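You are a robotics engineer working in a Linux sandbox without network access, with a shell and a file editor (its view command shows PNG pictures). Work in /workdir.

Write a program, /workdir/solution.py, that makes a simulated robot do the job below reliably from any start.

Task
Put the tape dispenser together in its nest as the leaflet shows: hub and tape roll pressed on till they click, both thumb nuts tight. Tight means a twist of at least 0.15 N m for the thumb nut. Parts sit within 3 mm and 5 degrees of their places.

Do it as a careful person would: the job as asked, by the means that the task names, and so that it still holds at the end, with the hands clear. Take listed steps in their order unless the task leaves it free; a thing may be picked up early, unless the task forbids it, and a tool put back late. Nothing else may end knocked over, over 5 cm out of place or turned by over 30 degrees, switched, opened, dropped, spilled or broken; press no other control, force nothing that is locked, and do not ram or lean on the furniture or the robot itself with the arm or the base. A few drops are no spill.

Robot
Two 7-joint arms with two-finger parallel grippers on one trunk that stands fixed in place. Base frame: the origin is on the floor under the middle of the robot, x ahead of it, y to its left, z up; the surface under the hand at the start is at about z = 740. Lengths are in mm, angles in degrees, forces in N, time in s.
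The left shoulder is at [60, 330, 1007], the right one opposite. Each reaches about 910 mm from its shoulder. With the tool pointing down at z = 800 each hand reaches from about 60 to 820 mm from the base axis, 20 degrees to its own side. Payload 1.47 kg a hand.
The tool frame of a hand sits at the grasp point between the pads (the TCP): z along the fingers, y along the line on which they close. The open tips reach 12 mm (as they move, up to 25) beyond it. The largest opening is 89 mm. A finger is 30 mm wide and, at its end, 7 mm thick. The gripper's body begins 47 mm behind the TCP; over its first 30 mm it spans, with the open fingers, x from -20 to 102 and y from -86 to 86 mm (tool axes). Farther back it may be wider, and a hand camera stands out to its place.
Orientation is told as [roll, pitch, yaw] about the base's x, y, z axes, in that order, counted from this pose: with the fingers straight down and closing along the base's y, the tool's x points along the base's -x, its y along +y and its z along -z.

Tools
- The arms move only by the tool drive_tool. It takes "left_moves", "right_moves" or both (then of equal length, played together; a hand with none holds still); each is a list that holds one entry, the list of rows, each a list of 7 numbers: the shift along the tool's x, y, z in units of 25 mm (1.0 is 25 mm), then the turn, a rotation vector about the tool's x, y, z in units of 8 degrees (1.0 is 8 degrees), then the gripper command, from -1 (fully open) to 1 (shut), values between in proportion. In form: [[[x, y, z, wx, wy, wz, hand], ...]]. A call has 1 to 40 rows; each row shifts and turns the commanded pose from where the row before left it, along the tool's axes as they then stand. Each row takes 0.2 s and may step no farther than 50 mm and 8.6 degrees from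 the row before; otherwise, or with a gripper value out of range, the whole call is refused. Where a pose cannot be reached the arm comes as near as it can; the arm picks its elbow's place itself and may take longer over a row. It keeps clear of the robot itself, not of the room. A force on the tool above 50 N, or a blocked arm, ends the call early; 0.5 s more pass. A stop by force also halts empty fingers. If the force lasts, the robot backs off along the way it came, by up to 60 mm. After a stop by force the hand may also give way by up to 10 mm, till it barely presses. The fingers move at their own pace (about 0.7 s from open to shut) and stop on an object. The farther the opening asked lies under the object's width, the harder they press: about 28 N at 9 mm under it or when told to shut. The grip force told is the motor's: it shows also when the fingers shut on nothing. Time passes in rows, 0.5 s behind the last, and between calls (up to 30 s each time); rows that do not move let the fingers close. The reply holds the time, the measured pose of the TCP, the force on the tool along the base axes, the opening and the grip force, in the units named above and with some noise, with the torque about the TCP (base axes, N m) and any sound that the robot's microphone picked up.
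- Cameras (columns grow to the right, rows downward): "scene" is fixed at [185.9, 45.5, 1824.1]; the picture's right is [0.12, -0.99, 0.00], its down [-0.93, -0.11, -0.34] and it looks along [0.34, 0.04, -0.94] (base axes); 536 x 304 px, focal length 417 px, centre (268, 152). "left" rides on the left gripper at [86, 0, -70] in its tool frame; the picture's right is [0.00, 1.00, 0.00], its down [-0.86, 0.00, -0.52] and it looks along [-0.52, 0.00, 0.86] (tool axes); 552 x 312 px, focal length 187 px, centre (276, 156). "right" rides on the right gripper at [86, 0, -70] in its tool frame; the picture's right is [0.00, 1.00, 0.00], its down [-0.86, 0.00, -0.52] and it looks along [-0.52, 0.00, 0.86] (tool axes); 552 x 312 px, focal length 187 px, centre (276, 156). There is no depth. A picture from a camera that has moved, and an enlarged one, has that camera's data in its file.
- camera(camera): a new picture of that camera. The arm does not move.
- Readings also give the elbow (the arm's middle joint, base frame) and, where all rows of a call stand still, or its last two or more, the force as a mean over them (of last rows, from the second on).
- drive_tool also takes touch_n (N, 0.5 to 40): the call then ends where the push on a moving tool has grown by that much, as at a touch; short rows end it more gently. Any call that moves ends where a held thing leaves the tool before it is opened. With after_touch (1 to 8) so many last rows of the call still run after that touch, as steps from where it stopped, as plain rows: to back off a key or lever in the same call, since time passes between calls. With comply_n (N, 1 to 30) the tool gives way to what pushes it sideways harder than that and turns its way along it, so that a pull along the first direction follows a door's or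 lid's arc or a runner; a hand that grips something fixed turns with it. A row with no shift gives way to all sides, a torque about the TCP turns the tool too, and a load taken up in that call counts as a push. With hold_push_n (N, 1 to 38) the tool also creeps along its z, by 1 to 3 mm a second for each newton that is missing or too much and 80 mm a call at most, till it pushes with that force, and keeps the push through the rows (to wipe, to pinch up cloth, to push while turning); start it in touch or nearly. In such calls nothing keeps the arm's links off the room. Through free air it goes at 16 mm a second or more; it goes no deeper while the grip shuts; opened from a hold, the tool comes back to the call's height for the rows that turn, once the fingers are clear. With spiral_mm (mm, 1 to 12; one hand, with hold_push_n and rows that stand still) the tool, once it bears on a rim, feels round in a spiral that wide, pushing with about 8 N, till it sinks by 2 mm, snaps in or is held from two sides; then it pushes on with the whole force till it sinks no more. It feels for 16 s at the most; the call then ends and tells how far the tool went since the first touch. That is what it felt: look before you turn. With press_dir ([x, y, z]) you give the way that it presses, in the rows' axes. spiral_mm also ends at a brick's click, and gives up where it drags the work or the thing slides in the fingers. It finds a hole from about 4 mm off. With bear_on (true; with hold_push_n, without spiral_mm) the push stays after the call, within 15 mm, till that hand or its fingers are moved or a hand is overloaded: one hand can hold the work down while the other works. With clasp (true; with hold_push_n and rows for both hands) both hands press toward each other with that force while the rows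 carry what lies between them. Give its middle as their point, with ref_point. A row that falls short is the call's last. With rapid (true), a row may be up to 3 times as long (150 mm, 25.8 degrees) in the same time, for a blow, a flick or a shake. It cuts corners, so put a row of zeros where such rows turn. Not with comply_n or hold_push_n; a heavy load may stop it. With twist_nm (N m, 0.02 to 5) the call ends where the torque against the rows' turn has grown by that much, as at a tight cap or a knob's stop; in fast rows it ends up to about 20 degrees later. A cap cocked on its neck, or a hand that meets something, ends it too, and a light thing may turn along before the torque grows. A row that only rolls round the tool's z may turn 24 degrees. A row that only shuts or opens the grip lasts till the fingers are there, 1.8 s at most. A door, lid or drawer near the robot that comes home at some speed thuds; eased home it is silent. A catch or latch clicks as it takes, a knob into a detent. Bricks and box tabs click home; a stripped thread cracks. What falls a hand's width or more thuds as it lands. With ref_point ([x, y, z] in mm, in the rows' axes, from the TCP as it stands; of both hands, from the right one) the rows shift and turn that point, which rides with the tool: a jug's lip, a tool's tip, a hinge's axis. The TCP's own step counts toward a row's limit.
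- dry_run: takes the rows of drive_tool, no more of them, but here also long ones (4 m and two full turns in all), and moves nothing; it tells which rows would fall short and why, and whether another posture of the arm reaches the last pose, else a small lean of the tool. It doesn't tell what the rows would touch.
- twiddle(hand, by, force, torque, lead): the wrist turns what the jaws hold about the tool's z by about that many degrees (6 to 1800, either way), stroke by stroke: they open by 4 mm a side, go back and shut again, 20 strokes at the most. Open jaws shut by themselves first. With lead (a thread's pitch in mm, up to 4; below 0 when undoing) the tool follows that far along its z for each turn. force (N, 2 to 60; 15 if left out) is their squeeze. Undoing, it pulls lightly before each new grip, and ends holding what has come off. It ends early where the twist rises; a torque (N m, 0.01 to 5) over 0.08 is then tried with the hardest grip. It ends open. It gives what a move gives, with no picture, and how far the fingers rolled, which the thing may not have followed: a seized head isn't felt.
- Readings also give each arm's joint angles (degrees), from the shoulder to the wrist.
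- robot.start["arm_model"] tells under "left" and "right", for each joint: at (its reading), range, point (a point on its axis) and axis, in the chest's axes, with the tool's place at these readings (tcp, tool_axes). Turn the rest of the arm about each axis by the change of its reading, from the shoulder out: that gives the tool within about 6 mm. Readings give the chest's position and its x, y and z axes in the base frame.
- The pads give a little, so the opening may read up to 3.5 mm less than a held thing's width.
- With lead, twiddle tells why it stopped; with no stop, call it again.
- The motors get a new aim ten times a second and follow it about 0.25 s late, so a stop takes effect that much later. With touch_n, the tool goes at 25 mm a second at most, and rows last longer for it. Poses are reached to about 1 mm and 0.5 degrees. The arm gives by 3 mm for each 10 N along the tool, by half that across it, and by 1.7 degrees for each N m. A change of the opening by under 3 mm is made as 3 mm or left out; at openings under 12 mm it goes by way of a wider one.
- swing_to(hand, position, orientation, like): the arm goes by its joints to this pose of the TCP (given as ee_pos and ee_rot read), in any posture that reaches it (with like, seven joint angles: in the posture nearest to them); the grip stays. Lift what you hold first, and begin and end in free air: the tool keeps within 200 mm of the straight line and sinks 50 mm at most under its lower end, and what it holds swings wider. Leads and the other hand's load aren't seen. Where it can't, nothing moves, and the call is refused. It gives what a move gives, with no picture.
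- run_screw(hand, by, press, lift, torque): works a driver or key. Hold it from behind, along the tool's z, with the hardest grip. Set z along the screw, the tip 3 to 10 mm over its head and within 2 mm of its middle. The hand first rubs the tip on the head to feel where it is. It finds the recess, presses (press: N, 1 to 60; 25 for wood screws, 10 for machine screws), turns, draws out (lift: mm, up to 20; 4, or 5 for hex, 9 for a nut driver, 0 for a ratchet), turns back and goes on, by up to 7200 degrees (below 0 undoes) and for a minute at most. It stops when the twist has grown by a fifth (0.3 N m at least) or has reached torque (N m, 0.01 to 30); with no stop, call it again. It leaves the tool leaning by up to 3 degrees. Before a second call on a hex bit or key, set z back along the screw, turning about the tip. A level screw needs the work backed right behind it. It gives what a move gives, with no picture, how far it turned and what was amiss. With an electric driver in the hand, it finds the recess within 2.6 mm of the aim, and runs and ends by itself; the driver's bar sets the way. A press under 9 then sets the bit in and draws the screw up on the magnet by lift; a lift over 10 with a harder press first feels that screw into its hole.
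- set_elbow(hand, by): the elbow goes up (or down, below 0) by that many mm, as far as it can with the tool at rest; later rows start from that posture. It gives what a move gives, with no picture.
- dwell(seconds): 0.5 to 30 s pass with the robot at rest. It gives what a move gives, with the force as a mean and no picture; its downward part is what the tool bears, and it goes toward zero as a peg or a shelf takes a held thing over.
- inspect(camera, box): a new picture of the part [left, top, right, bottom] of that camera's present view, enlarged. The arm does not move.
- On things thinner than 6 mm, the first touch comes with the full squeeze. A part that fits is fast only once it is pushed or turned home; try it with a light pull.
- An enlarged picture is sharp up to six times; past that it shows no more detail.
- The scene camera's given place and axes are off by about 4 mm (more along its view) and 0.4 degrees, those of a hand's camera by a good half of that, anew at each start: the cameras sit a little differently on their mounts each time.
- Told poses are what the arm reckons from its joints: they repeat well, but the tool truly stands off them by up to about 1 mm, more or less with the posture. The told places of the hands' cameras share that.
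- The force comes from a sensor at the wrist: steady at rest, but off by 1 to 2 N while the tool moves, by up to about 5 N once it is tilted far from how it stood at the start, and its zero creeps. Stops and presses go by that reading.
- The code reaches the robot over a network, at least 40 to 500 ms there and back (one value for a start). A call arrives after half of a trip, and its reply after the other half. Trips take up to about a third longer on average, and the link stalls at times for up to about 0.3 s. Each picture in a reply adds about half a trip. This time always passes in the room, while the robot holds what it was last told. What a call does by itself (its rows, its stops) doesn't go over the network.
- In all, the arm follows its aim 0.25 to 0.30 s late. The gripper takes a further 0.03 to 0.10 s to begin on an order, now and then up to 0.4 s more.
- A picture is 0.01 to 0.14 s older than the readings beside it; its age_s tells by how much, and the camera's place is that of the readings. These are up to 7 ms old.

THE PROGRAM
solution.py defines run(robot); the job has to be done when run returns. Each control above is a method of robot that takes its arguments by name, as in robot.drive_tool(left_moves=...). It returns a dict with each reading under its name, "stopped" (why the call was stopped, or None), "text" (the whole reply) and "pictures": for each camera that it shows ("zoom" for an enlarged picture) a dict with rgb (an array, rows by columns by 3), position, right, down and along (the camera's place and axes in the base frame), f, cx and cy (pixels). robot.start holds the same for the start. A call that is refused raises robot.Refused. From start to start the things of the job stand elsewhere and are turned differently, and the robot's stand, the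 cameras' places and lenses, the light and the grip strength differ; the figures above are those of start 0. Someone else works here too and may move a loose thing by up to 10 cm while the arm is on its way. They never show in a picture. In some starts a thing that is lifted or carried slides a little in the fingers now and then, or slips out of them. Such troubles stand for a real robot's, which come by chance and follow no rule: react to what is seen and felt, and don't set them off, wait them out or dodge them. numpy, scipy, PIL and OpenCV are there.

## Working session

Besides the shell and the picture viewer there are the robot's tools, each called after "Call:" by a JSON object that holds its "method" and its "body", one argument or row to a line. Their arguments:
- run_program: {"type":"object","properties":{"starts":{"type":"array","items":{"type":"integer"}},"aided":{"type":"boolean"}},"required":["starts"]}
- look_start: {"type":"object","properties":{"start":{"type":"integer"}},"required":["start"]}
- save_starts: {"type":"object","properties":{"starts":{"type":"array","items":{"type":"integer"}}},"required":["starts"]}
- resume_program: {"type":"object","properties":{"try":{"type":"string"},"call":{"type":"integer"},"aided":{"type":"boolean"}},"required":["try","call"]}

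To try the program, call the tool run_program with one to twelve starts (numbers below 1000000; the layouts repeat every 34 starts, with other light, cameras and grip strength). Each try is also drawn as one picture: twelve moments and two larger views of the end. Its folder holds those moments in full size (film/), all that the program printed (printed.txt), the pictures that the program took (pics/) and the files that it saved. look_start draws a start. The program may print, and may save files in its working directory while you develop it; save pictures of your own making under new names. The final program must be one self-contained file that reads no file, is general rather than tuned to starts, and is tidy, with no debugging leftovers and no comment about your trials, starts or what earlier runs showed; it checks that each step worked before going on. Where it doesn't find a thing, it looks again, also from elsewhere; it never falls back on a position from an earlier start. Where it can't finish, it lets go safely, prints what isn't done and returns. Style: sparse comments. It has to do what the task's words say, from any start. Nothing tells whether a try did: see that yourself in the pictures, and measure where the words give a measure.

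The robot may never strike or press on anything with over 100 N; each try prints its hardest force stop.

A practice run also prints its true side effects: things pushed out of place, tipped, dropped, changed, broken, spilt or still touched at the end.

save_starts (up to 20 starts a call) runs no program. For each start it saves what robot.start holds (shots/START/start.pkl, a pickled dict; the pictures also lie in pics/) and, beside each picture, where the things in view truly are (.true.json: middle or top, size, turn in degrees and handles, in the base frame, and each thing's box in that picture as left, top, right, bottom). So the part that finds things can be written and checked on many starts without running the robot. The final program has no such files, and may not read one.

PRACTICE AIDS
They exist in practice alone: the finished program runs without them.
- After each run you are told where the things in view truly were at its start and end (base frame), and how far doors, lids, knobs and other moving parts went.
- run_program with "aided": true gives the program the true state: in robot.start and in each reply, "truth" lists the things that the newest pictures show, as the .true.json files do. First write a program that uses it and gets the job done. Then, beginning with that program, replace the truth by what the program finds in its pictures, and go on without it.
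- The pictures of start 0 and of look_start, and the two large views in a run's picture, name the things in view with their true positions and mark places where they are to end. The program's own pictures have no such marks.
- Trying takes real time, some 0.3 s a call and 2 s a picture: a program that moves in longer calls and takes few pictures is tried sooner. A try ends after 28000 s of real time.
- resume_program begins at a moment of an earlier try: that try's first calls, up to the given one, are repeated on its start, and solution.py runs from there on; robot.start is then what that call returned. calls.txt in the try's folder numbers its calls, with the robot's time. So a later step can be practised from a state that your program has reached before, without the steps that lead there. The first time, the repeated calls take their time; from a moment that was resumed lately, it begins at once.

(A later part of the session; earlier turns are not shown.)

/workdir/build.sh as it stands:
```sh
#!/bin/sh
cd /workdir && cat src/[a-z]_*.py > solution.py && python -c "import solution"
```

```bash
cd /workdir/dev; cat head_y.py head_z.py mkres.py; cat /tmp/body.py | tail -60; ls ../start0/pics; cat ../shots/*/pics/000_scene.true.json | head -80
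```

```text
    job.leaflet = apply(flat_pose(815, 20, 740, 0), LEAFLET)
    A, B = job.parts[-2:]
    st = {'s': 0}
    def truth():
        arm, first = st['arm'], st['first']
        t = robot.camera(camera=arm.side)['truth']
        n = min((x for x in t if x['name'] == 'thumb nut'), key=lambda x: np.hypot(*(x['centre'][:2] - first[:2, 3])))
        st['s'] += (st.get('y', n['yaw']) - n['yaw'] + 150) % 360 - 150; st['y'] = n['yaw']
        return '%d%s' % (st['s'], str([(x['tilt'], int(x['centre'][2]) - 800) for x in t if x['name'] == 'side plate']).replace(' ', '')[1:-1])
    def at(arm, nut, yaw, s=0, up=0):
        job.let_go(arm)
        T = pointing_down(apply(nut.pose, (4 + up + tip_reach(27)) * UP), yaw)
        job.travel(arm, job.aloft(T)); arm.asked_gap = 29; arm.settle(raised(T, 16)); arm.feel(-16 * UP)
        st.clear(); st.update(s=s, arm=arm, first=T); truth()
    def turn_by(n, step):
        arm, first = st['arm'], st['first']
        arm.jaws(0); o = []
        for i in range(n):
            arm.play([arm.aim @ flat_pose(0, 0, a / 360, a) for a in steps(0, step, 4 if abs(step) < 30 else 20)[1:]])
            tq = robot.dwell(seconds=0.5)[arm.side + '_wrist_torque'][2]
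            o.append('%s:%d' % (truth(), round(100 * tq)))
        arm.jaws(27); arm.play([first @ flat_pose(0, 0, 0, a) for a in steps(n * step, 0, 22)]); print(*o)
    def plate_truth(a):
        return ' '.join('%s%d/%d' % (x['name'][0], x['tilt'], x['centre'][2] - 780) for x in robot.camera(camera=a.side)['truth'] if x['name'] in ('side plate', 'dispenser frame'))
    def rib(moves):
        for arm in job.arms: job.let_go(arm)
        plate = job.plate
        plan = job.plan(plate, plate.pose, [plate.pose])
        a = plan.arm; grasp = plate.pose @ plan.hold
        job.travel(a, job.aloft(grasp)); a.asked_gap = 22; a.settle(raised(grasp, 16)); a.feel(-16 * UP); f0 = a.force; a.jaws(0)
        F = plate.pose @ flat_pose(*RIB_MIDDLE, 0, RIB_HEADING); G = a.aim
        for m in moves:
            T = F @ pose(m[:3], turn(m[3:] or (0, 0, 0))) @ inv(F) @ G
            a.play(a.line(a.aim, T, 2) + [T] * 2)
            print(m, np.round((a.force - f0) @ F[:3, :3], 1), plate_truth(a), end='; ')
        a.move(G); job.let_go(a, 8); print()
    def bear_by(push, angle=24, torque=0.3):
        arm, first = st['arm'], st['first']
        f0 = arm.force; arm.bear(push); before = truth(); arm.jaws(0); G = arm.aim; c = pose(first[:3, 3] + tip_reach(27) * first[:3, 2])
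        free = arm.play([c @ flat_pose(0, 0, -a / 360, -a) @ inv(c) @ G for a in steps(0, angle, 2)], twist_nm=torque)
        tq = [l for l in _LOG if 'twist_nm' in l][-1].split('] [')[3].split(']')[0].split(',')[2]
        print('%s>%s%s %s %.0fN' % (before, truth(), '' if free else '!', tq, (arm.force - f0)[2]), end=' | ')
        arm.jaws(27); arm.play(arm.line(arm.aim, first)); arm.aim = raised(arm.aim, 0.5 * (arm.tool - arm.aim)[2, 3])
    def push_by(push, n, step, torque=0.3):
        arm, first = st['arm'], st['first']
        f0 = arm.force; arm.jaws(0)
        for _ in range(3): arm.steer(push + f0[2] - arm.force[2], 0.4)
        print('[%s %.0fN dz %.1f]' % (truth(), (arm.force - f0)[2], arm.tool[2, 3] - first[2, 3]), end=' ')
        for i in range(n):
            free = arm.play([arm.aim @ flat_pose(0, 0, a / 360, a) for a in steps(0, step, 3)], twist_nm=torque)
            tq = [l for l in _LOG if 'twist_nm' in l][-1].split('] [')[3].split(']')[0].split(',')[2]
            print('%s%s %s %.0fN' % (truth(), '' if free else '!', tq, (arm.force - f0)[2]), end=' | ')
        print('dz %.1f' % (arm.tool[2, 3] - first[2, 3]))
        arm.steer(f0[2] - arm.force[2], 0.55); arm.jaws(27); arm.play(arm.line(arm.aim, first)); arm.aim = raised(arm.aim, 0.5 * (arm.tool - arm.aim)[2, 3])
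    HP = np.vstack([list(product(steps(x0, x1, 12), steps(y0, y1, 12), steps(z0, z1, 12))) for x0, x1, y0, y1, z0, z1 in hand_boxes(0)])
    def finger_pose(p, yaw, lean_dir, tilt):
        R = turn(tilt * np.cross(UP, turn(lean_dir * UP)[:, 0])) @ pointing_down((0, 0, 0), yaw)[:3, :3]
        c = np.array([(x, y, tip_reach(0)) for x in (-15, 15) for y in (-7, 7)]) @ R.T
        return pose(p - c[c[:, 2] < c[:, 2].min() + 0.1].mean(0), R)
    def hold(L, force, f0=np.zeros(3), side=np.zeros(3)):
        for _ in range(8):
            miss = force * UP + side - (L.force - f0)
            T = pose(-np.clip(0.22 * miss, -2, 2)) @ L.aim
            L.play(L.line(L.aim, T, 1) + [T] * 2)
        print('hold', np.round(L.force - f0, 1), np.round(L.tool[:3, 3], 1), truth())
    def side_cam(arm, target, h, d):
        eye = np.array(target) - d * np.array([np.cos(np.radians(h)), np.sin(np.radians(h)), 0])
        T = pointing_down(eye, h + 180, -38) @ pose(-arm.eye[:3, 3])
        arm.move(job.aloft(T)); arm.lower(T)
    L, R = job.arms
    def loose(t, x, y, yaw=0): t.pose = flat_pose(x, y, 740, yaw); t.fitted = False
    def put(t):
        for _ in range(3):
            if not t.fitted: job.bring(t)
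    def run_down(arm, nut, yaw, to=1990, stroke=140):
        job.let_go(arm)
        T = pointing_down(apply(nut.pose, (4 + tip_reach(27)) * UP), yaw)
        job.travel(arm, job.aloft(T)); arm.asked_gap = 29; arm.settle(raised(T, 20)); arm.feel(-14 * UP)
        st.clear(); st.update(s=0, arm=arm, first=T); truth()
        for _ in range(to // stroke + 3):
            if st["s"] >= to - 5: break
            a = min(stroke, to - st['s']); f0 = arm.force
            arm.jaws(0); arm.play([arm.aim @ flat_pose(0, 0, b / 360, b) for b in steps(0, a, 23)]); truth()
            T = st['first'] = pose(0.1 * np.clip(arm.force - f0, -3, 3) * (1, 1, 0)) @ T
            arm.jaws(27); arm.play([raised(T, max(6 - st['s'] / 360, 0)) @ flat_pose(0, 0, 0, b) for b in steps(a, 0, 22)])
            arm.aim = raised(arm.aim, 0.5 * (arm.tool - arm.aim)[2, 3])
    def two_hands(first, b, tilt=-56):
        g = GRIPS[PLATE][0]
        low = 15 * np.sin(np.radians(tilt))
        T = job.plate.pose @ raised(pointing_down(g.point, g.along + 180, tilt) @ pose((low, 0, -tip_reach(12))), abs(low) - low ** 2 / 15)
        job.travel(R, job.aloft(T)); R.asked_gap = 22; R.settle(raised(T, 16)); R.feel(-16 * UP); f0 = R.force; R.jaws(0)
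        first = pointing_down(first[:3, 3], -20); side = pose((25, -12, 0))
        L.move(pointing_down((520, 400, 1060), -20), pointing_down((700, 280, 1000), -40), side @ raised(first, 120), side @ raised(first, 35))
        L.asked_gap = 29; L.settle(raised(first, 16)); L.feel(-16 * UP)
        st.clear(); st.update(s=b, arm=L, first=first); print(truth())
        return f0
"""usage: mkres.py RUN body.py : appends a resume harness (everything fitted) to solution.py"""
from show import *
import base64,zlib,subprocess
run=sys.argv[1]; s=pickle.load(open('/workdir/shots/0/start.pkl','rb'))
log=open(f'/workdir/runs/{run}/log.txt').read()
import re
mounts={m[1]:[float(x) for x in m[2].split()] for m in re.finditer(r'# calibrated (\w+) \[(.*?)\]',log)}
m=re.search(r'# calibrated left.*<(\S+) (\S+) .* (\S+)>',log); nest=[float(x) for x in m.groups()]
subprocess.run('/workdir/build.sh')
open('/workdir/solution.py','a').write(f'''
def _run(robot):
    robot.start=dict(robot.start); robot.start["arm_model"]={s['arm_model']!r}
    robot.start["pictures"]={{side:robot.camera(camera=side)["pictures"][side] for side in ("left","right")}}
    job=Job(robot)
    for arm in job.arms: arm.mount[:]={mounts!r}[arm.side]
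    job.nest.pose=flat_pose({nest[0]},{nest[1]},740,{nest[2]}); job.nest.fitted=True
    for t in job.parts: t.pose=job.seat(t); t.fitted=True
'''+open(sys.argv[2]).read())
        arm.jaws(27); arm.play(arm.line(arm.aim, first)); arm.aim = raised(arm.aim, 0.5 * (arm.tool - arm.aim)[2, 3])
    def push_by(push, n, step, torque=0.3):
        arm, first = st['arm'], st['first']
        f0 = arm.force; arm.jaws(0)
        for _ in range(3): arm.steer(push + f0[2] - arm.force[2], 0.4)
        print('[%s %.0fN dz %.1f]' % (truth(), (arm.force - f0)[2], arm.tool[2, 3] - first[2, 3]), end=' ')
        for i in range(n):
            free = arm.play([arm.aim @ flat_pose(0, 0, a / 360, a) for a in steps(0, step, 3)], twist_nm=torque)
            tq = [l for l in _LOG if 'twist_nm' in l][-1].split('] [')[3].split(']')[0].split(',')[2]
            print('%s%s %s %.0fN' % (truth(), '' if free else '!', tq, (arm.force - f0)[2]), end=' | ')
        print('dz %.1f' % (arm.tool[2, 3] - first[2, 3]))
        arm.steer(f0[2] - arm.force[2], 0.55); arm.jaws(27); arm.play(arm.line(arm.aim, first)); arm.aim = raised(arm.aim, 0.5 * (arm.tool - arm.aim)[2, 3])
    HP = np.vstack([list(product(steps(x0, x1, 12), steps(y0, y1, 12), steps(z0, z1, 12))) for x0, x1, y0, y1, z0, z1 in hand_boxes(0)])
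    def finger_pose(p, yaw, lean_dir, tilt):
        R = turn(tilt * np.cross(UP, turn(lean_dir * UP)[:, 0])) @ pointing_down((0, 0, 0), yaw)[:3, :3]
        c = np.array([(x, y, tip_reach(0)) for x in (-15, 15) for y in (-7, 7)]) @ R.T
        return pose(p - c[c[:, 2] < c[:, 2].min() + 0.1].mean(0), R)
    def hold(L, force, f0=np.zeros(3), side=np.zeros(3)):
        for _ in range(8):
            miss = force * UP + side - (L.force - f0)
            T = pose(-np.clip(0.22 * miss, -2, 2)) @ L.aim
            L.play(L.line(L.aim, T, 1) + [T] * 2)
        print('hold', np.round(L.force - f0, 1), np.round(L.tool[:3, 3], 1), truth())
    def side_cam(arm, target, h, d):
        eye = np.array(target) - d * np.array([np.cos(np.radians(h)), np.sin(np.radians(h)), 0])
        T = pointing_down(eye, h + 180, -38) @ pose(-arm.eye[:3, 3])
        arm.move(job.aloft(T)); arm.lower(T)
    L, R = job.arms
    def loose(t, x, y, yaw=0): t.pose = flat_pose(x, y, 740, yaw); t.fitted = False
    def put(t):
        for _ in range(3):
            if not t.fitted: job.bring(t)
    def run_down(arm, nut, yaw, to=1990, stroke=140):
        job.let_go(arm)
        T = pointing_down(apply(nut.pose, (4 + tip_reach(27)) * UP), yaw)
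        job.travel(arm, job.aloft(T)); arm.asked_gap = 29; arm.settle(raised(T, 20)); arm.feel(-14 * UP)
        st.clear(); st.update(s=0, arm=arm, first=T); truth()
        for _ in range(to // stroke + 3):
            if st["s"] >= to - 5: break
            a = min(stroke, to - st['s']); f0 = arm.force
            arm.jaws(0); arm.play([arm.aim @ flat_pose(0, 0, b / 360, b) for b in steps(0, a, 23)]); truth()
            T = st['first'] = pose(0.1 * np.clip(arm.force - f0, -3, 3) * (1, 1, 0)) @ T
            arm.jaws(27); arm.play([raised(T, max(6 - st['s'] / 360, 0)) @ flat_pose(0, 0, 0, b) for b in steps(a, 0, 22)])
            arm.aim = raised(arm.aim, 0.5 * (arm.tool - arm.aim)[2, 3])
    def two_hands(first, b, tilt=-56):
        g = GRIPS[PLATE][0]
        low = 15 * np.sin(np.radians(tilt))
        T = job.plate.pose @ raised(pointing_down(g.point, g.along + 180, tilt) @ pose((low, 0, -tip_reach(12))), abs(low) - low ** 2 / 15)
        job.travel(R, job.aloft(T)); R.asked_gap = 22; R.settle(raised(T, 16)); R.feel(-16 * UP); f0 = R.force; R.jaws(0)
        first = pointing_down(first[:3, 3], -20); side = pose((25, -12, 0))
        L.move(pointing_down((520, 400, 1060), -20), pointing_down((700, 280, 1000), -40), side @ raised(first, 120), side @ raised(first, 35))
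        L.asked_gap = 29; L.settle(raised(first, 16)); L.feel(-16 * UP)
        st.clear(); st.update(s=b, arm=L, first=first); print(truth())
        return f0
    R.asked_gap = 27
    first = pointing_down(R.tool[:3, 3] + 3 * UP, 113); R.move(first)
    st.update(s=2016, arm=R, first=first); truth()
    turn_by(1, 100)
    for _ in range(6): bear_by(8, 16)
    turn_by(4, 6); turn_by(3, -3)
000_left.json
000_left.png
000_right.json
000_right.png
000_scene.json
000_scene.png
{"time_s": 0.0, "things": [{"name": "dispenser frame", "centre": [442.0, 372.0, 776.0], "size": [144.0, 110.0, 73.0], "yaw": 23.0, "tilt": 0, "foot_top_z": [740.0, 813.0], "box": [133, 172, 178, 213]}, {"name": "guide sleeve", "centre": [660.0, 329.0, 765.0], "size": [13.0, 13.0, 50.0], "yaw": 39.0, "tilt": 0, "foot_top_z": [740.0, 790.0]}, {"name": "rubber roller", "centre": [737.0, 173.0, 765.0], "size": [28.0, 28.0, 50.0], "yaw": -19.0, "tilt": 0, "foot_top_z": [740.0, 790.0], "box": [238, 87, 249, 103]}, {"name": "palm cover", "centre": [714.0, -111.0, 765.0], "size": [102.0, 35.0, 50.0], "yaw": -177.0, "tilt": 0, "foot_top_z": [740.0, 790.0], "box": [335, 93, 351, 133]}, {"name": "side plate", "centre": [755.0, -233.0, 746.0], "size": [64.0, 91.0, 13.0], "yaw": 87.0, "tilt": 0, "foot_top_z": [740.0, 753.0], "box": [372, 95, 395, 122]}, {"name": "roll hub", "centre": [448.0, 120.0, 759.0], "size": [84.0, 84.0, 38.0], "yaw": 40.0, "tilt": 0, "foot_top_z": [740.0, 778.0], "box": [233, 180, 265, 213]}, {"name": "spare tape roll", "centre": [507.0, -72.0, 764.0], "size": [99.0, 99.0, 48.0], "yaw": -115.0, "tilt": 0, "foot_top_z": [740.0, 788.0], "box": [304, 161, 344, 202]}, {"name": "thumb nut", "centre": [607.0, -115.0, 746.0], "size": [23.0, 23.0, 12.0], "yaw": -11.0, "tilt": 0, "foot_top_z": [740.0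, 752.0], "box": [336, 147, 345, 156]}, {"name": "thumb nut", "centre": [607.0, -63.0, 746.0], "size": [23.0, 23.0, 12.0], "yaw": 28.0, "tilt": 0, "foot_top_z": [740.0, 752.0], "box": [318, 144, 326, 153]}]}{"time_s": 0.0, "things": [{"name": "dispenser frame", "centre": [508.0, 196.0, 776.0], "size": [144.0, 110.0, 73.0], "yaw": 164.0, "tilt": 0, "foot_top_z": [740.0, 813.0], "box": [178, 115, 210, 158]}, {"name": "guide sleeve", "centre": [731.0, 35.0, 765.0], "size": [13.0, 13.0, 50.0], "yaw": 141.0, "tilt": 0, "foot_top_z": [740.0, 790.0], "box": [250, 85, 255, 94]}, {"name": "rubber roller", "centre": [727.0, 143.0, 765.0], "size": [28.0, 28.0, 50.0], "yaw": -16.0, "tilt": 0, "foot_top_z": [740.0, 790.0], "box": [221, 78, 228, 89]}, {"name": "palm cover", "centre": [712.0, -44.0, 765.0], "size": [102.0, 35.0, 50.0], "yaw": -46.0, "tilt": 0, "foot_top_z": [740.0, 790.0], "box": [260, 89, 287, 107]}, {"name": "side plate", "centre": [751.0, -403.0, 746.0], "size": [64.0, 91.0, 13.0], "yaw": 23.0, "tilt": 0, "foot_top_z": [740.0, 753.0], "box": [357, 102, 385, 116]}, {"name": "roll hub", "centre": [562.0, -166.0, 759.0], "size": [84.0, 84.0, 38.0], "yaw": -26.0, "tilt": 0, "foot_top_z": [740.0, 778.0], "box": [286, 132, 310, 157]}, {"name": "spare tape roll", "centre": [425.0, -300.0, 764.0], "size": [99.0, 99.0, 48.0], "yaw": -72.0, "tilt": 0, "foot_top_z": [740.0, 788.0], "box": [315, 173, 348, 205]}, {"name": "thumb nut", "centre": [730.0, -259.0, 746.0], "size": [23.0, 23.0, 12.0], "yaw": -86.0, "tilt": 0, "foot_top_z": [740.0, 752.0], "box": [328, 103, 335, 110]}, {"name": "thumb nut", "centre": [571.0, -342.0, 746.0], "size": [23.0, 23.0, 12.0], "yaw": 13.0, "tilt": 0, "foot_top_z": [740.0, 752.0], "box": [345, 148, 352, 155]}, {"name": "dispenser leaflet", "centre":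 [896.0, 38.0, 873.0], "size": [420.0, 193.0, 265.0], "yaw": -94.0, "tilt": 0, "foot_top_z": [740.0, 1005.0], "box": [200, 0< truncated 71985 characters >ize": [144.0, 110.0, 73.0], "yaw": -157.0, "tilt": 0, "foot_top_z": [740.0, 813.0], "box": [218, 75, 239, 100]}, {"name": "guide sleeve", "centre": [742.0, 166.0, 765.0], "size": [13.0, 13.0, 50.0], "yaw": 47.0, "tilt": 0, "foot_top_z": [740.0, 790.0], "box": [324, 90, 330, 99]}, {"name": "rubber roller", "centre": [501.0, 204.0, 765.0], "size": [28.0, 28.0, 50.0], "yaw": 177.0, "tilt": 0, "foot_top_z": [740.0, 790.0], "box": [258, 100, 266, 112]}, {"name": "palm cover", "centre": [652.0, 320.0, 765.0], "size": [102.0, 35.0, 50.0], "yaw": 103.0, "tilt": 0, "foot_top_z": [740.0, 790.0], "box": [282, 52, 297, 81]}, {"name": "side plate", "centre": [714.0, -104.0, 760.0], "size": [64.0, 91.0, 13.0], "yaw": 143.0, "tilt": 0, "foot_top_z": [754.0, 767.0], "box": [338, 152, 359, 175]}, {"name": "roll hub", "centre": [346.0, -35.0, 759.0], "size": [84.0, 84.0, 38.0], "yaw": 170.0, "tilt": 0, "foot_top_z": [740.0, 778.0], "box": [233, 170, 257, 195]}, {"name": "spare tape roll", "centre": [589.0, -402.0, 764.0], "size": [99.0, 99.0, 48.0], "yaw": 121.0, "tilt": 0, "foot_top_z": [740.0, 788.0], "box": [336, 244, 370, 278]}, {"name": "thumb nut", "centre": [618.0, -140.0, 746.0], "size": [23.0, 23.0, 12.0], "yaw": -159.0, "tilt": 0, "foot_top_z": [740.0, 752.0], "box": [324, 180, 331, 187]}, {"name": "thumb nut", "centre": [647.0, -254.0, 746.0], "size": [23.0, 23.0, 12.0], "yaw": 59.0, "tilt": 0, "foot_top_z": [740.0, 752.0], "box": [345, 208, 353, 215]}, {"name": "plate rest", "centre": [710.0, -130.0, 747.0], "size": [60.0, 90.0, 14.0], "yaw": -90.0, "tilt": 0, "foot_top_z": [740.0, 754.0], "box": [335, 160, 365, 184]}]}{"time_s":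 0.0, "things": [{"name": "dispenser frame", "centre": [435.0, 308.0, 776.0], "size": [144.0, 110.0, 73.0], "yaw": 0.0, "tilt": 0, "foot_top_z": [740.0, 813.0], "box": [158, 135, 203, 184]}, {"name": "guide sleeve", "centre": [430.0, 104.0, 765.0], "size": [13.0, 13.0, 50.0], "yaw": -166.0, "tilt": 0, "foot_top_z": [740.0, 790.0], "box": [238, 189, 244, 197]}, {"name": "rubber roller", "centre": [654.0, 331.0, 765.0], "size": [28.0, 28.0, 50.0], "yaw": 119.0, "tilt": 0, "foot_top_z": [740.0, 790.0], "box": [207, 81, 219, 97]}, {"name": "palm cover", "centre": [727.0, 49.0, 765.0], "size": [102.0, 35.0, 50.0], "yaw": -19.0, "tilt": 0, "foot_top_z": [740.0, 790.0], "box": [295, 101, 328, 127]}, {"name": "side plate", "centre": [513.0, -22.0, 753.0], "size": [64.0, 91.0, 13.0], "yaw": -81.0, "tilt": 26, "foot_top_z": [727.0, 779.0], "box": [283, 177, 311, 204]}, {"name": "roll hub", "centre": [624.0, -348.0, 759.0], "size": [84.0, 84.0, 38.0], "yaw": 53.0, "tilt": 0, "foot_top_z": [740.0, 778.0], "box": [404, 198, 439, 230]}, {"name": "spare tape roll", "centre": [557.0, -170.0, 764.0], "size": [99.0, 99.0, 48.0], "yaw": -62.0, "tilt": 0, "foot_top_z": [740.0, 788.0], "box": [333, 182, 373, 216]}, {"name": "thumb nut", "centre": [515.0, -343.0, 746.0], "size": [23.0, 23.0, 12.0], "yaw": 88.0, "tilt": 0, "foot_top_z": [740.0, 752.0], "box": [397, 244, 407, 253]}, {"name": "thumb nut", "centre": [431.0, -10.0, 746.0], "size": [23.0, 23.0, 12.0], "yaw": 119.0, "tilt": 0, "foot_top_z": [740.0, 752.0], "box": [273, 210, 282, 217]}]}{"time_s": 0.0, "things": [{"name": "dispenser frame", "centre": [405.0, 265.0, 776.0], "size": [144.0, 110.0, 73.0], "yaw": 146.0, "tilt": 0, "foot_top_z": [740.0, 813.0], "box": [173, 130, 189, 138]}, {"name": "guide sleeve", "centre": [749.0, 14.0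, 765.0], "size": [13.0, 13.0, 50.0], "yaw": -6.0, "tilt": 0, "foot_top_z": [740.0, 790.0], "box": [311, 136, 316, 149]}, {"name": "rubber roller", "centre": [726.0, 87.0, 765.0], "size": [28.0, 28.0, 50.0], "yaw": 149.0, "tilt": 0, "foot_top_z": [740.0, 790.0], "box": [293, 121, 302, 137]}, {"name": "palm cover", "centre": [416.0, -165.0, 765.0], "size": [102.0, 35.0, 50.0], "yaw": -83.0, "tilt": 0, "foot_top_z": [740.0, 790.0], "box": [226, 204, 243, 244]}, {"name": "side plate", "centre": [833.0, -421.0, 746.0], "size": [64.0, 91.0, 13.0], "yaw": 89.0, "tilt": 0, "foot_top_z": [740.0, 753.0], "box": [394, 245, 433, 261]}, {"name": "roll hub", "centre": [564.0, -162.0, 759.0], "size": [84.0, 84.0, 38.0], "yaw": -123.0, "tilt": 0, "foot_top_z": [740.0, 778.0], "box": [269, 191, 298, 221]}, {"name": "spare tape roll", "centre": [449.0, -310.0, 764.0], "size": [99.0, 99.0, 48.0], "yaw": -172.0, "tilt": 0, "foot_top_z": [740.0, 788.0], "box": [246, 243, 286, 288]}, {"name": "thumb nut", "centre": [662.0, -327.0, 746.0], "size": [23.0, 23.0, 12.0], "yaw": 21.0, "tilt": 0, "foot_top_z": [740.0, 752.0], "box": [337, 239, 346, 248]}, {"name": "thumb nut", "centre": [540.0, -258.0, 746.0], "size": [23.0, 23.0, 12.0], "yaw": 54.0, "tilt": 0, "foot_top_z": [740.0, 752.0], "box": [285, 234, 294, 243]}, {"name": "plate rest", "centre": [710.0, -180.0, 747.0], "size": [60.0, 90.0, 14.0], "yaw": -90.0, "tilt": 0, "foot_top_z": [740.0, 754.0], "box": [313, 184, 349, 210]}]}{"time_s": 0.0, "things": [{"name": "dispenser frame", "centre": [446.0, 175.0, 776.0], "size": [144.0, 110.0, 73.0], "yaw": 156.0, "tilt": 0, "foot_top_z": [740.0, 813.0], "box": [208, 107, 248, 133]}, {"name": "guide sleeve", "centre": [670.0, 123.0, 765.0], "size": [13.0, 13.0, 50.0], "yaw": -19.0, "tilt": 0, "foot_top_z":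 [740.0, 790.0], "box": [294, 84, 299, 94]}, {"name": "rubber roller", "centre": [465.0, -53.0, 765.0], "size": [28.0, 28.0, 50.0], "yaw": 135.0, "tilt": 0, "foot_top_z": [740.0, 790.0], "box": [271, 162, 280, 174]}, {"name": "palm cover", "centre": [631.0, 174.0, 765.0], "size": [102.0, 35.0, 50.0], "yaw": 178.0, "tilt": 0, "foot_top_z": [740.0, 790.0], "box": [282, 72, 292, 89]}, {"name": "side plate", "centre": [627.0, -342.0, 746.0], "size": [64.0, 91.0, 13.0], "yaw": -38.0, "tilt": 0, "foot_top_z": [740.0, 753.0], "box": [363, 202, 384, 233]}, {"name": "roll hub", "centre": [427.0, -195.0, 759.0], "size": [84.0, 84.0, 38.0], "yaw": 70.0, "tilt": 0, "foot_top_z": [740.0, 778.0], "box": [278, 201, 306, 229]}, {"name": "spare tape roll", "centre": [424.0, -355.0, 764.0], "size": [99.0, 99.0, 48.0], "yaw": 170.0, "tilt": 0, "foot_top_z": [740.0, 788.0], "box": [306, 244, 340, 271]}, {"name": "thumb nut", "centre": [577.0, -218.0, 746.0], "size": [23.0, 23.0, 12.0], "yaw": -112.0, "tilt": 0, "foot_top_z": [740.0, 752.0], "box": [332, 189, 340, 197]}, {"name": "thumb nut", "centre": [638.0, -490.0, 746.0], "size": [23.0, 23.0, 12.0], "yaw": -96.0, "tilt": 0, "foot_top_z": [740.0, 752.0], "box": [405, 253, 414, 262]}, {"name": "plate rest", "centre": [710.0, -230.0, 747.0], "size": [60.0, 90.0, 14.0], "yaw": -90.0, "tilt": 0, "foot_top_z": [740.0, 754.0], "box": [355, 157, 389, 188]}]}{"time_s": 0.0, "things": [{"name": "dispenser frame", "centre": [478.0, 211.0, 776.0], "size": [144.0, 110.0, 73.0], "yaw": 16.0, "tilt": 0, "foot_top_z": [740.0, 813.0], "box": [189, 203, 227, 233]}, {"name": "guide sleeve", "centre": [766.0, 105.0, 765.0], "size": [13.0, 13.0, 50.0], "yaw": 78.0, "tilt": 0, "foot_top_z": [740.0, 790.0]}, {"name": "rubber roller", "centre": [675.0, 88.0, 765.0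], "size": [28.0, 28.0, 50.0], "yaw": -35.0, "tilt": 0, "foot_top_z": [740.0, 790.0], "box": [186, 155, 197, 165]}, {"name": "palm cover", "centre": [658.0, 184.0, 765.0], "size": [102.0, 35.0, 50.0], "yaw": 118.0, "tilt": 0, "foot_top_z": [740.0, 790.0], "box": [167, 167, 184, 195]}, {"name": "side plate", "centre": [710.0, -370.0, 746.0], "size": [64.0, 91.0, 13.0], "yaw": -5.0, "tilt": 0, "foot_top_z": [740.0, 753.0], "box": [249, 74, 272, 84]}, {"name": "roll hub", "centre": [482.0, -227.0, 759.0], "size": [84.0, 84.0, 38.0], "yaw": 176.0, "tilt": 0, "foot_top_z": [740.0, 778.0], "box": [271, 123, 291, 144]}, {"name": "spare tape roll", "centre": [430.0, -405.0, 764.0], "size": [99.0, 99.0, 48.0], "yaw": -175.0, "tilt": 0, "foot_top_z": [740.0, 788.0], "box": [307, 100, 332, 123]}, {"name": "thumb nut", "centre": [474.0, -127.0, 746.0], "size": [23.0, 23.0, 12.0], "yaw": 75.0, "tilt": 0, "foot_top_z": [740.0, 752.0]}, {"name": "thumb nut", "centre": [772.0, -22.0, 746.0], "size": [23.0, 23.0, 12.0], "yaw": 1.0, "tilt": 0, "foot_top_z": [740.0, 752.0]}, {"name": "plate rest", "centre": [710.0, -230.0, 747.0], "size": [60.0, 90.0, 14.0], "yaw": -90.0, "tilt": 0, "foot_top_z": [740.0, 754.0], "box": [227, 91, 252, 113]}, {"name": "lamp driver", "centre": [540.0, 820.0, 762.0], "size": [20.0, 20.0, 44.0], "yaw": -95.0, "tilt": 0, "foot_top_z": [740.0, 784.0]}]}{"time_s": 0.0, "things": [{"name": "dispenser frame", "centre": [536.0, 366.0, 776.0], "size": [144.0, 110.0, 73.0], "yaw": -23.0, "tilt": 0, "foot_top_z": [740.0, 813.0], "box": [166, 199, 199, 238]}, {"name": "guide sleeve", "centre": [740.0, 43.0, 765.0], "size": [13.0, 13.0, 50.0], "yaw": 64.0, "tilt": 0, "foot_top_z": [740.0, 790.0]}, {"name": "rubber roller", "centre": [450.0, -9.0, 765.0], "size": [28.0, 28.0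, 50.0], "yaw": 177.0, "tilt": 0, "foot_top_z": [740.0, 790.0], "box": [275, 165, 283, 176]}, {"name": "palm cover", "centre": [709.0, 183.0, 765.0], "size": [102.0, 35.0, 50.0], "yaw": -125.0, "tilt": 0, "foot_top_z": [740.0, 790.0], "box": [178, 144, 208, 156]}, {"name": "side plate", "centre": [776.0, -253.0, 752.0], "size": [64.0, 91.0, 13.0], "yaw": 41.0, "tilt": 20, "foot_top_z": [730.0, 774.0], "box": [263, 66, 281, 84]}, {"name": "roll hub", "centre": [341.0, -30.0, 759.0], "size": [84.0, 84.0, 38.0], "yaw": 150.0, "tilt": 0, "foot_top_z": [740.0, 778.0], "box": [290, 179, 313, 203]}, {"name": "spare tape roll", "centre": [576.0, -303.0, 764.0], "size": [99.0, 99.0, 48.0], "yaw": -28.0, "tilt": 0, "foot_top_z": [740.0, 788.0], "box": [302, 86, 329, 115]}, {"name": "thumb nut", "centre": [342.0, -218.0, 746.0], "size": [23.0, 23.0, 12.0], "yaw": 39.0, "tilt": 0, "foot_top_z": [740.0, 752.0], "box": [337, 156, 343, 163]}, {"name": "thumb nut", "centre": [748.0, -264.0, 746.0], "size": [23.0, 23.0, 12.0], "yaw": -109.0, "tilt": 0, "foot_top_z": [740.0, 752.0], "box": [276, 75, 282, 81]}, {"name": "plate rest", "centre": [710.0, -130.0, 747.0], "size": [60.0, 90.0, 14.0], "yaw": -90.0, "tilt": 0, "foot_top_z": [740.0, 754.0], "box": [246, 92, 272, 117]}]}{"time_s": 0.0, "things": [{"name": "dispenser frame", "centre": [521.0, 251.0, 776.0], "size": [144.0, 110.0, 73.0], "yaw": -4.0, "tilt": 0, "foot_top_z": [740.0, 813.0], "box": [260, 63, 301, 98]}, {"name": "guide sleeve", "centre": [679.0, 126.0, 765.0], "size": [13.0, 13.0, 50.0], "yaw": -78.0, "tilt": 0, "foot_top_z": [740.0, 790.0]}, {"name": "rubber roller", "centre": [669.0, 219.0, 765.0], "size": [28.0, 28.0, 50.0], "yaw": -55.0, "tilt": 0, "foot_top_z": [740.0, 790.0], "box": [319, 79, 329, 92]}, {"name": "palm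 cover", "centre": [779.0, 165.0, 765.0], "size": [102.0, 35.0, 50.0], "yaw": -103.0, "tilt": 0, "foot_top_z": [740.0, 790.0], "box": [349, 81, 364, 113]}, {"name": "side plate", "centre": [749.0, 11.0, 754.0], "size": [64.0, 91.0, 13.0], "yaw": -91.0, "tilt": 10, "foot_top_z": [740.0, 769.0], "box": [339, 134, 366, 152]}, {"name": "roll hub", "centre": [479.0, 69.0, 759.0], "size": [84.0, 84.0, 38.0], "yaw": -67.0, "tilt": 0, "foot_top_z": [740.0, 778.0], "box": [261, 121, 285, 146]}, {"name": "spare tape roll", "centre": [495.0, -259.0, 764.0], "size": [99.0, 99.0, 48.0], "yaw": -72.0, "tilt": 0, "foot_top_z": [740.0, 788.0], "box": [275, 214, 302, 247]}, {"name": "thumb nut", "centre": [564.0, -153.0, 746.0], "size": [23.0, 23.0, 12.0], "yaw": -25.0, "tilt": 0, "foot_top_z": [740.0, 752.0], "box": [300, 192, 307, 199]}, {"name": "thumb nut", "centre": [684.0, -197.0, 746.0], "size": [23.0, 23.0, 12.0], "yaw": 74.0, "tilt": 0, "foot_top_z": [740.0, 752.0], "box": [336, 202, 344, 209]}, {"name": "plate rest", "centre": [760.0, -180.0, 747.0], "size": [60.0, 90.0, 14.0], "yaw": -90.0, "tilt": 0, "foot_top_z": [740.0, 754.0], "box": [347, 189, 376, 209]}]}{"time_s": 0.0, "things": [{"name": "dispenser frame", "centre": [655.0, 170.0, 776.0], "size": [144.0, 110.0, 73.0], "yaw": -179.0, "tilt": 0, "foot_top_z": [740.0, 813.0], "box": [215, 94, 242, 132]}, {"name": "guide sleeve", "centre": [461.0, 24.0, 765.0], "size": [13.0, 13.0, 50.0], "yaw": -127.0, "tilt": 0, "foot_top_z": [740.0, 790.0]}, {"name": "rubber roller", "centre": [641.0, 292.0, 765.0], "size": [28.0, 28.0, 50.0], "yaw": 177.0, "tilt": 0, "foot_top_z": [740.0, 790.0], "box": [193, 105, 203, 115]}, {"name": "palm cover", "centre": [496.0, 124.0, 765.0], "size": [102.0, 35.0, 50.0], "yaw": 178.0, "tilt": 0, "foot_top_z":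 [740.0, 790.0], "box": [230, 141, 236, 154]}, {"name": "side plate", "centre": [497.0, -67.0, 753.0], "size": [64.0, 91.0, 13.0], "yaw": 46.0, "tilt": 18, "foot_top_z": [730.0, 776.0], "box": [263, 160, 288, 171]}, {"name": "roll hub", "centre": [578.0, -251.0, 759.0], "size": [84.0, 84.0, 38.0], "yaw": 177.0, "tilt": 0, "foot_top_z": [740.0, 778.0], "box": [315, 146, 337, 167]}, {"name": "spare tape roll", "centre": [453.0, -327.0, 764.0], "size": [99.0, 99.0, 48.0], "yaw": 108.0, "tilt": 0, "foot_top_z": [740.0, 788.0], "box": [326, 178, 349, 202]}, {"name": "thumb nut", "centre": [443.0, -200.0, 746.0], "size": [23.0, 23.0, 12.0], "yaw": -159.0, "tilt": 0, "foot_top_z": [740.0, 752.0]}, {"name": "thumb nut", "centre": [815.0, -326.0, 746.0], "size": [23.0, 23.0, 12.0], "yaw": -27.0, "tilt": 0, "foot_top_z": [740.0, 752.0]}, {"name": "plate rest", "centre": [710.0, -230.0, 747.0], "size": [60.0, 90.0, 14.0], "yaw": -90.0, "tilt": 0, "foot_top_z": [740.0, 754.0], "box": [317, 113, 336, 137]}]}{"time_s": 0.0, "things": [{"name": "dispenser frame", "centre": [384.0, 275.0, 776.0], "size": [144.0, 110.0, 73.0], "yaw": 100.0, "tilt": 0, "foot_top_z": [740.0, 813.0], "box": [262, 193, 293, 237]}, {"name": "guide sleeve", "centre": [726.0, 101.0, 765.0], "size": [13.0, 13.0, 50.0], "yaw": -21.0, "tilt": 0, "foot_top_z": [740.0, 790.0]}, {"name": "rubber roller", "centre": [703.0, 276.0, 765.0], "size": [28.0, 28.0, 50.0], "yaw": 168.0, "tilt": 0, "foot_top_z": [740.0, 790.0], "box": [191, 174, 202, 185]}, {"name": "palm cover", "centre": [613.0, 504.0, 765.0], "size": [102.0, 35.0, 50.0], "yaw": 134.0, "tilt": 0, "foot_top_z": [740.0, 790.0], "box": [181, 236, 196, 269]}, {"name": "side plate", "centre": [678.0, -185.0, 746.0], "size": [64.0, 91.0, 13.0], "yaw": 142.0, "tilt":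 0, "foot_top_z": [740.0, 753.0], "box": [244, 77, 269, 87]}, {"name": "roll hub", "centre": [406.0, 101.0, 759.0], "size": [84.0, 84.0, 38.0], "yaw": 135.0, "tilt": 0, "foot_top_z": [740.0, 778.0], "box": [280, 158, 301, 181]}, {"name": "spare tape roll", "centre": [464.0, -234.0, 764.0], "size": [99.0, 99.0, 48.0], "yaw": -9.0, "tilt": 0, "foot_top_z": [740.0, 788.0], "box": [297, 74, 323, 102]}, {"name": "thumb nut", "centre": [497.0, 102.0, 746.0], "size": [23.0, 23.0, 12.0], "yaw": -166.0, "tilt": 0, "foot_top_z": [740.0, 752.0], "box": [265, 157, 272, 164]}, {"name": "thumb nut", "centre": [737.0, 43.0, 746.0], "size": [23.0, 23.0, 12.0], "yaw": -126.0, "tilt": 0, "foot_top_z": [740.0, 752.0]}]}
```

```bash
cd /workdir; diff /tmp/src_042/e_job.py src/e_job.py; diff /tmp/src_042/d_arm.py src/d_arm.py; diff -q /tmp/src_042/c_vision.py src/c_vision.py; diff -q /tmp/src_042/b_parts.py src/b_parts.py; cat dev/ed.py; for r in $(ls runs | awk -F_ '$1>=43'); do echo "== $r $(ls runs/$r | tr '\n' ' ' | cut -c1-100)"; done | tail -70
```

```text
611c611
<         def twist(angle, step, torque):
---
>         def twist(angle, step, torque, push=0):
614a615,617
>             if push:
>                 arm.bear(push)
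>                 note("bear", arm.tool[:3, 3] - first[:3, 3], arm.force - unloaded)
622c625,626
<             first = pose(0.1 * free * np.clip(arm.force - unloaded, -3, 3) * (1, 1, 0)) @ first
---
>             if free and not push:
>                 first = pose(0.1 * np.clip(arm.force - unloaded, -3, 3) * (1, 1, 0)) @ first
624a629
>             arm.aim = raised(arm.aim, 0.5 * (arm.tool - arm.aim)[2, 3])
631,636c636,649
<         limit, tight = max(nut.turned + 180, (THREAD + 0.5) * 360), False
<         while nut.turned < limit and not tight:
<             if twist(stroke, 23 if thread_left() > 1 else 6, 0.12) and twist(30, 2, TIGHT):
<                 for _ in range(3):
<                     twist(14, 2, 0.35)
<                 tight = twist(30, 2, TIGHT)
---
>         limit, stiff = max(nut.turned + 180, (THREAD + 0.5) * 360), False
>         while nut.turned < limit and not stiff:
>             stiff = twist(stroke, 23 if thread_left() > 1 else 6, 0.12) and twist(30, 2, TIGHT)
>         if stiff and nut is self.parts[-1]:
>             # This nut draws the plate askew and jams on it, unless a fingertip holds the plate level.
>             first = min((pointing_down(first[:3, 3], heading(nut.pose[:, 0]) + yaw) for yaw in (82, -98)),
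>                         key=lambda T: abs(arm.roll(T)))
>             arm.move(first)
>             stalls = []
>             while len(stalls) < 20 and stalls[-3:] != [True] * 3:
>                 stalls.append(twist(24, 2, 0.3, 9))
>         for _ in range(2 * stiff):
>             twist(40, 2, 0.5)
>         tight = stiff and twist(30, 2, TIGHT)
185a186,199
>     def steer(self, more, give, **push):
>         """Pushes down by `more` newtons, at `give` mm for each, steering against the way the arm bends."""
>         outward = self.outward(self.tool)
>         shift = 0.2 * self.force * (1, 1, 0) - more * (0.27 * outward + give * UP)
>         T = pose(self.aim[:3, 3] + shift, turn(0.06 * more * np.cross(UP, outward)) @ self.aim[:3, :3])
>         return self.play(self.line(self.aim, T, 1.2) + [T] * 2, **push)
> 
>     def bear(self, force):
>         """Brings the fingertips down on what lies close under them, with a light force."""
>         force += self.force[2]
>         if not self.feel(-8 * UP, 3, 1.5):
>             for _ in range(2):
>                 self.steer(force - self.force[2], 0.55)
> 
187,188c201,202
<         """Presses down ever harder till `done`, steering against the way the arm bends under the load."""
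<         start, outward = self.aim, self.outward(self.tool)
---
>         """Presses down ever harder till `done`."""
>         start = self.aim
190,192d203
<             more = force - self.force[2]
<             shift = 0.2 * self.force * (1, 1, 0) - more * (0.27 * outward + 0.7 * UP * (force > 38))
<             T = pose(self.aim[:3, 3] + shift, turn(0.06 * more * np.cross(UP, outward)) @ self.aim[:3, :3])
194c205
<             if not self.play(self.line(self.aim, T, 1.2) + [T] * 2, **push) or done():
---
>             if not self.steer(force - self.force[2], 0 if push else 0.7, **push) or done():
def sub(path, a, b, new):
    path='/workdir/src/'+path; s=open(path).read(); assert s.count(a)==1,(a,s.count(a)); i=s.index(a); j=s.index(b,i+1) if b else len(s); open(path,'w').write(s[:i]+new+s[j:])
def rep(path,a,b):
    path='/workdir/src/'+path; s=open(path).read(); assert s.count(a)==1,(a,s.count(a)); open(path,'w').write(s.replace(a,b))
A,B,C,D,E,Z='a_geo.py','b_parts.py','c_vision.py','d_arm.py','e_job.py','z_dev.py'
== 043_start180 calls.txt film film.png pics printed.txt solution.py 
== 044_start180 calls.txt film film.png pics printed.txt solution.py 
== 045_start180 calls.txt film film.png pics printed.txt solution.py 
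== 046_start180 calls.txt film film.png pics printed.txt solution.py 
== 047_start180 calls.txt film film.png pics printed.txt solution.py 
== 048_start180 calls.txt film film.png log.txt notes.pkl pics printed.txt solution.py 
== 049_start180 calls.txt film film.png pics printed.txt solution.py 
== 050_start180 calls.txt film film.png log.txt notes.pkl pics printed.txt side.png solution.py 
== 051_start180 calls.txt film film.png log.txt notes.pkl pics printed.txt side.png solution.py 
== 052_start180 calls.txt film film.png log.txt notes.pkl pics printed.txt solution.py 
== 053_start180 calls.txt film film.png log.txt notes.pkl pics printed.txt solution.py 
== 054_start180 calls.txt film film.png log.txt notes.pkl pics printed.txt solution.py 
== 055_start180 calls.txt film film.png pics printed.txt solution.py 
== 056_start180 calls.txt film film.png pics printed.txt solution.py 
== 057_start180 calls.txt film film.png pics printed.txt solution.py 
== 058_start180 calls.txt film film.png pics printed.txt solution.py 
== 059_start180 calls.txt film film.png pics printed.txt solution.py 
== 060_start180 calls.txt film film.png pics printed.txt solution.py 
== 061_start174 calls.txt film film.png log.txt notes.pkl pics printed.txt solution.py 
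== 061_start176 calls.txt film film.png log.txt notes.pkl pics printed.txt solution.py 
== 061_start178 calls.txt film film.png log.txt notes.pkl pics printed.txt solution.py 
== 061_start180 calls.txt film film.png log.txt notes.pkl pics printed.txt solution.py 
== 062_start174 calls.txt film film.png log.txt notes.pkl pics printed.txt solution.py 
== 062_start175 calls.txt film film.png log.txt notes.pkl pics printed.txt solution.py 
== 062_start176 calls.txt film film.png log.txt notes.pkl pics printed.txt solution.py 
== 062_start177 calls.txt film film.png log.txt notes.pkl pics printed.txt solution.py 
== 062_start178 calls.txt film film.png log.txt notes.pkl pics printed.txt solution.py 
== 062_start179 calls.txt film film.png log.txt notes.pkl pics printed.txt solution.py 
== 063_start175 calls.txt film film.png pics printed.txt solution.py 
== 064_start180 calls.txt film film.png log.txt notes.pkl pics printed.txt solution.py 
== 065_start180 calls.txt film film.png log.txt notes.pkl pics printed.txt solution.py 
== 066_start180 calls.txt film film.png log.txt notes.pkl pics printed.txt solution.py 
== 067_start180 calls.txt film film.png log.txt notes.pkl pics printed.txt solution.py 
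== 068_start180 calls.txt film film.png log.txt notes.pkl pics printed.txt solution.py 
== 069_start180 calls.txt film film.png log.txt notes.pkl pics printed.txt solution.py 
== 070_start180 calls.txt film film.png log.txt notes.pkl pics printed.txt solution.py 
== 071_start180 calls.txt film film.png log.txt notes.pkl pics printed.txt solution.py 
== 072_start180 calls.txt film film.png log.txt notes.pkl pics printed.txt solution.py 
== 073_start180 calls.txt film film.png log.txt notes.pkl pics printed.txt solution.py 
== 074_start180 calls.txt film film.png log.txt notes.pkl pics printed.txt solution.py 
== 075_start180 calls.txt film film.png log.txt notes.pkl pics printed.txt solution.py 
== 076_start180 calls.txt film film.png log.txt notes.pkl pics printed.txt solution.py 
== 077_start180 calls.txt film film.png log.txt notes.pkl pics printed.txt solution.py 
== 078_start180 calls.txt film film.png log.txt notes.pkl pics printed.txt solution.py 
== 079_start180 calls.txt film film.png log.txt notes.pkl pics printed.txt solution.py 
== 080_start180 calls.txt film film.png log.txt notes.pkl pics printed.txt solution.py 
== 081_start180 calls.txt film film.png log.txt notes.pkl pics printed.txt solution.py 
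== 082_start180 calls.txt film film.png log.txt notes.pkl pics printed.txt solution.py 
== 083_start180 calls.txt film film.png log.txt notes.pkl pics printed.txt solution.py 
== 084_start180 calls.txt film film.png log.txt notes.pkl pics printed.txt solution.py 
== 085_start180 calls.txt film film.png log.txt notes.pkl pics printed.txt solution.py 
== 086_start180 calls.txt film film.png log.txt notes.pkl pics printed.txt solution.py 
== 087_start180 calls.txt film film.png log.txt notes.pkl pics printed.txt solution.py 
== 088_start180 calls.txt film film.png log.txt notes.pkl pics printed.txt solution.py 
== 089_start180 calls.txt film film.png log.txt notes.pkl pics printed.txt solution.py 
== 090_start180 calls.txt film film.png log.txt notes.pkl pics printed.txt solution.py 
== 091_start180 calls.txt film film.png log.txt notes.pkl pics printed.txt solution.py 
== 092_start180 calls.txt film film.png log.txt notes.pkl pics printed.txt solution.py 
== 093_start180 calls.txt film film.png log.txt notes.pkl pics printed.txt solution.py 
== 094_start180 calls.txt film film.png log.txt notes.pkl pics printed.txt solution.py 
== 095_start180 calls.txt film film.png log.txt notes.pkl pics printed.txt solution.py 
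== 096_start180 calls.txt film film.png log.txt notes.pkl pics printed.txt solution.py 
== 097_start180 calls.txt film film.png log.txt notes.pkl pics printed.txt solution.py 
== 098_start180 calls.txt film film.png log.txt notes.pkl pics printed.txt solution.py 
== 099_start180 calls.txt film film.png printed.txt solution.py 
== 100_start179 calls.txt film film.png pics printed.txt solution.py 
== 101_start180 calls.txt film film.png log.txt notes.pkl pics printed.txt solution.py 
== 102_start180 calls.txt film film.png log.txt notes.pkl pics printed.txt solution.py 
```

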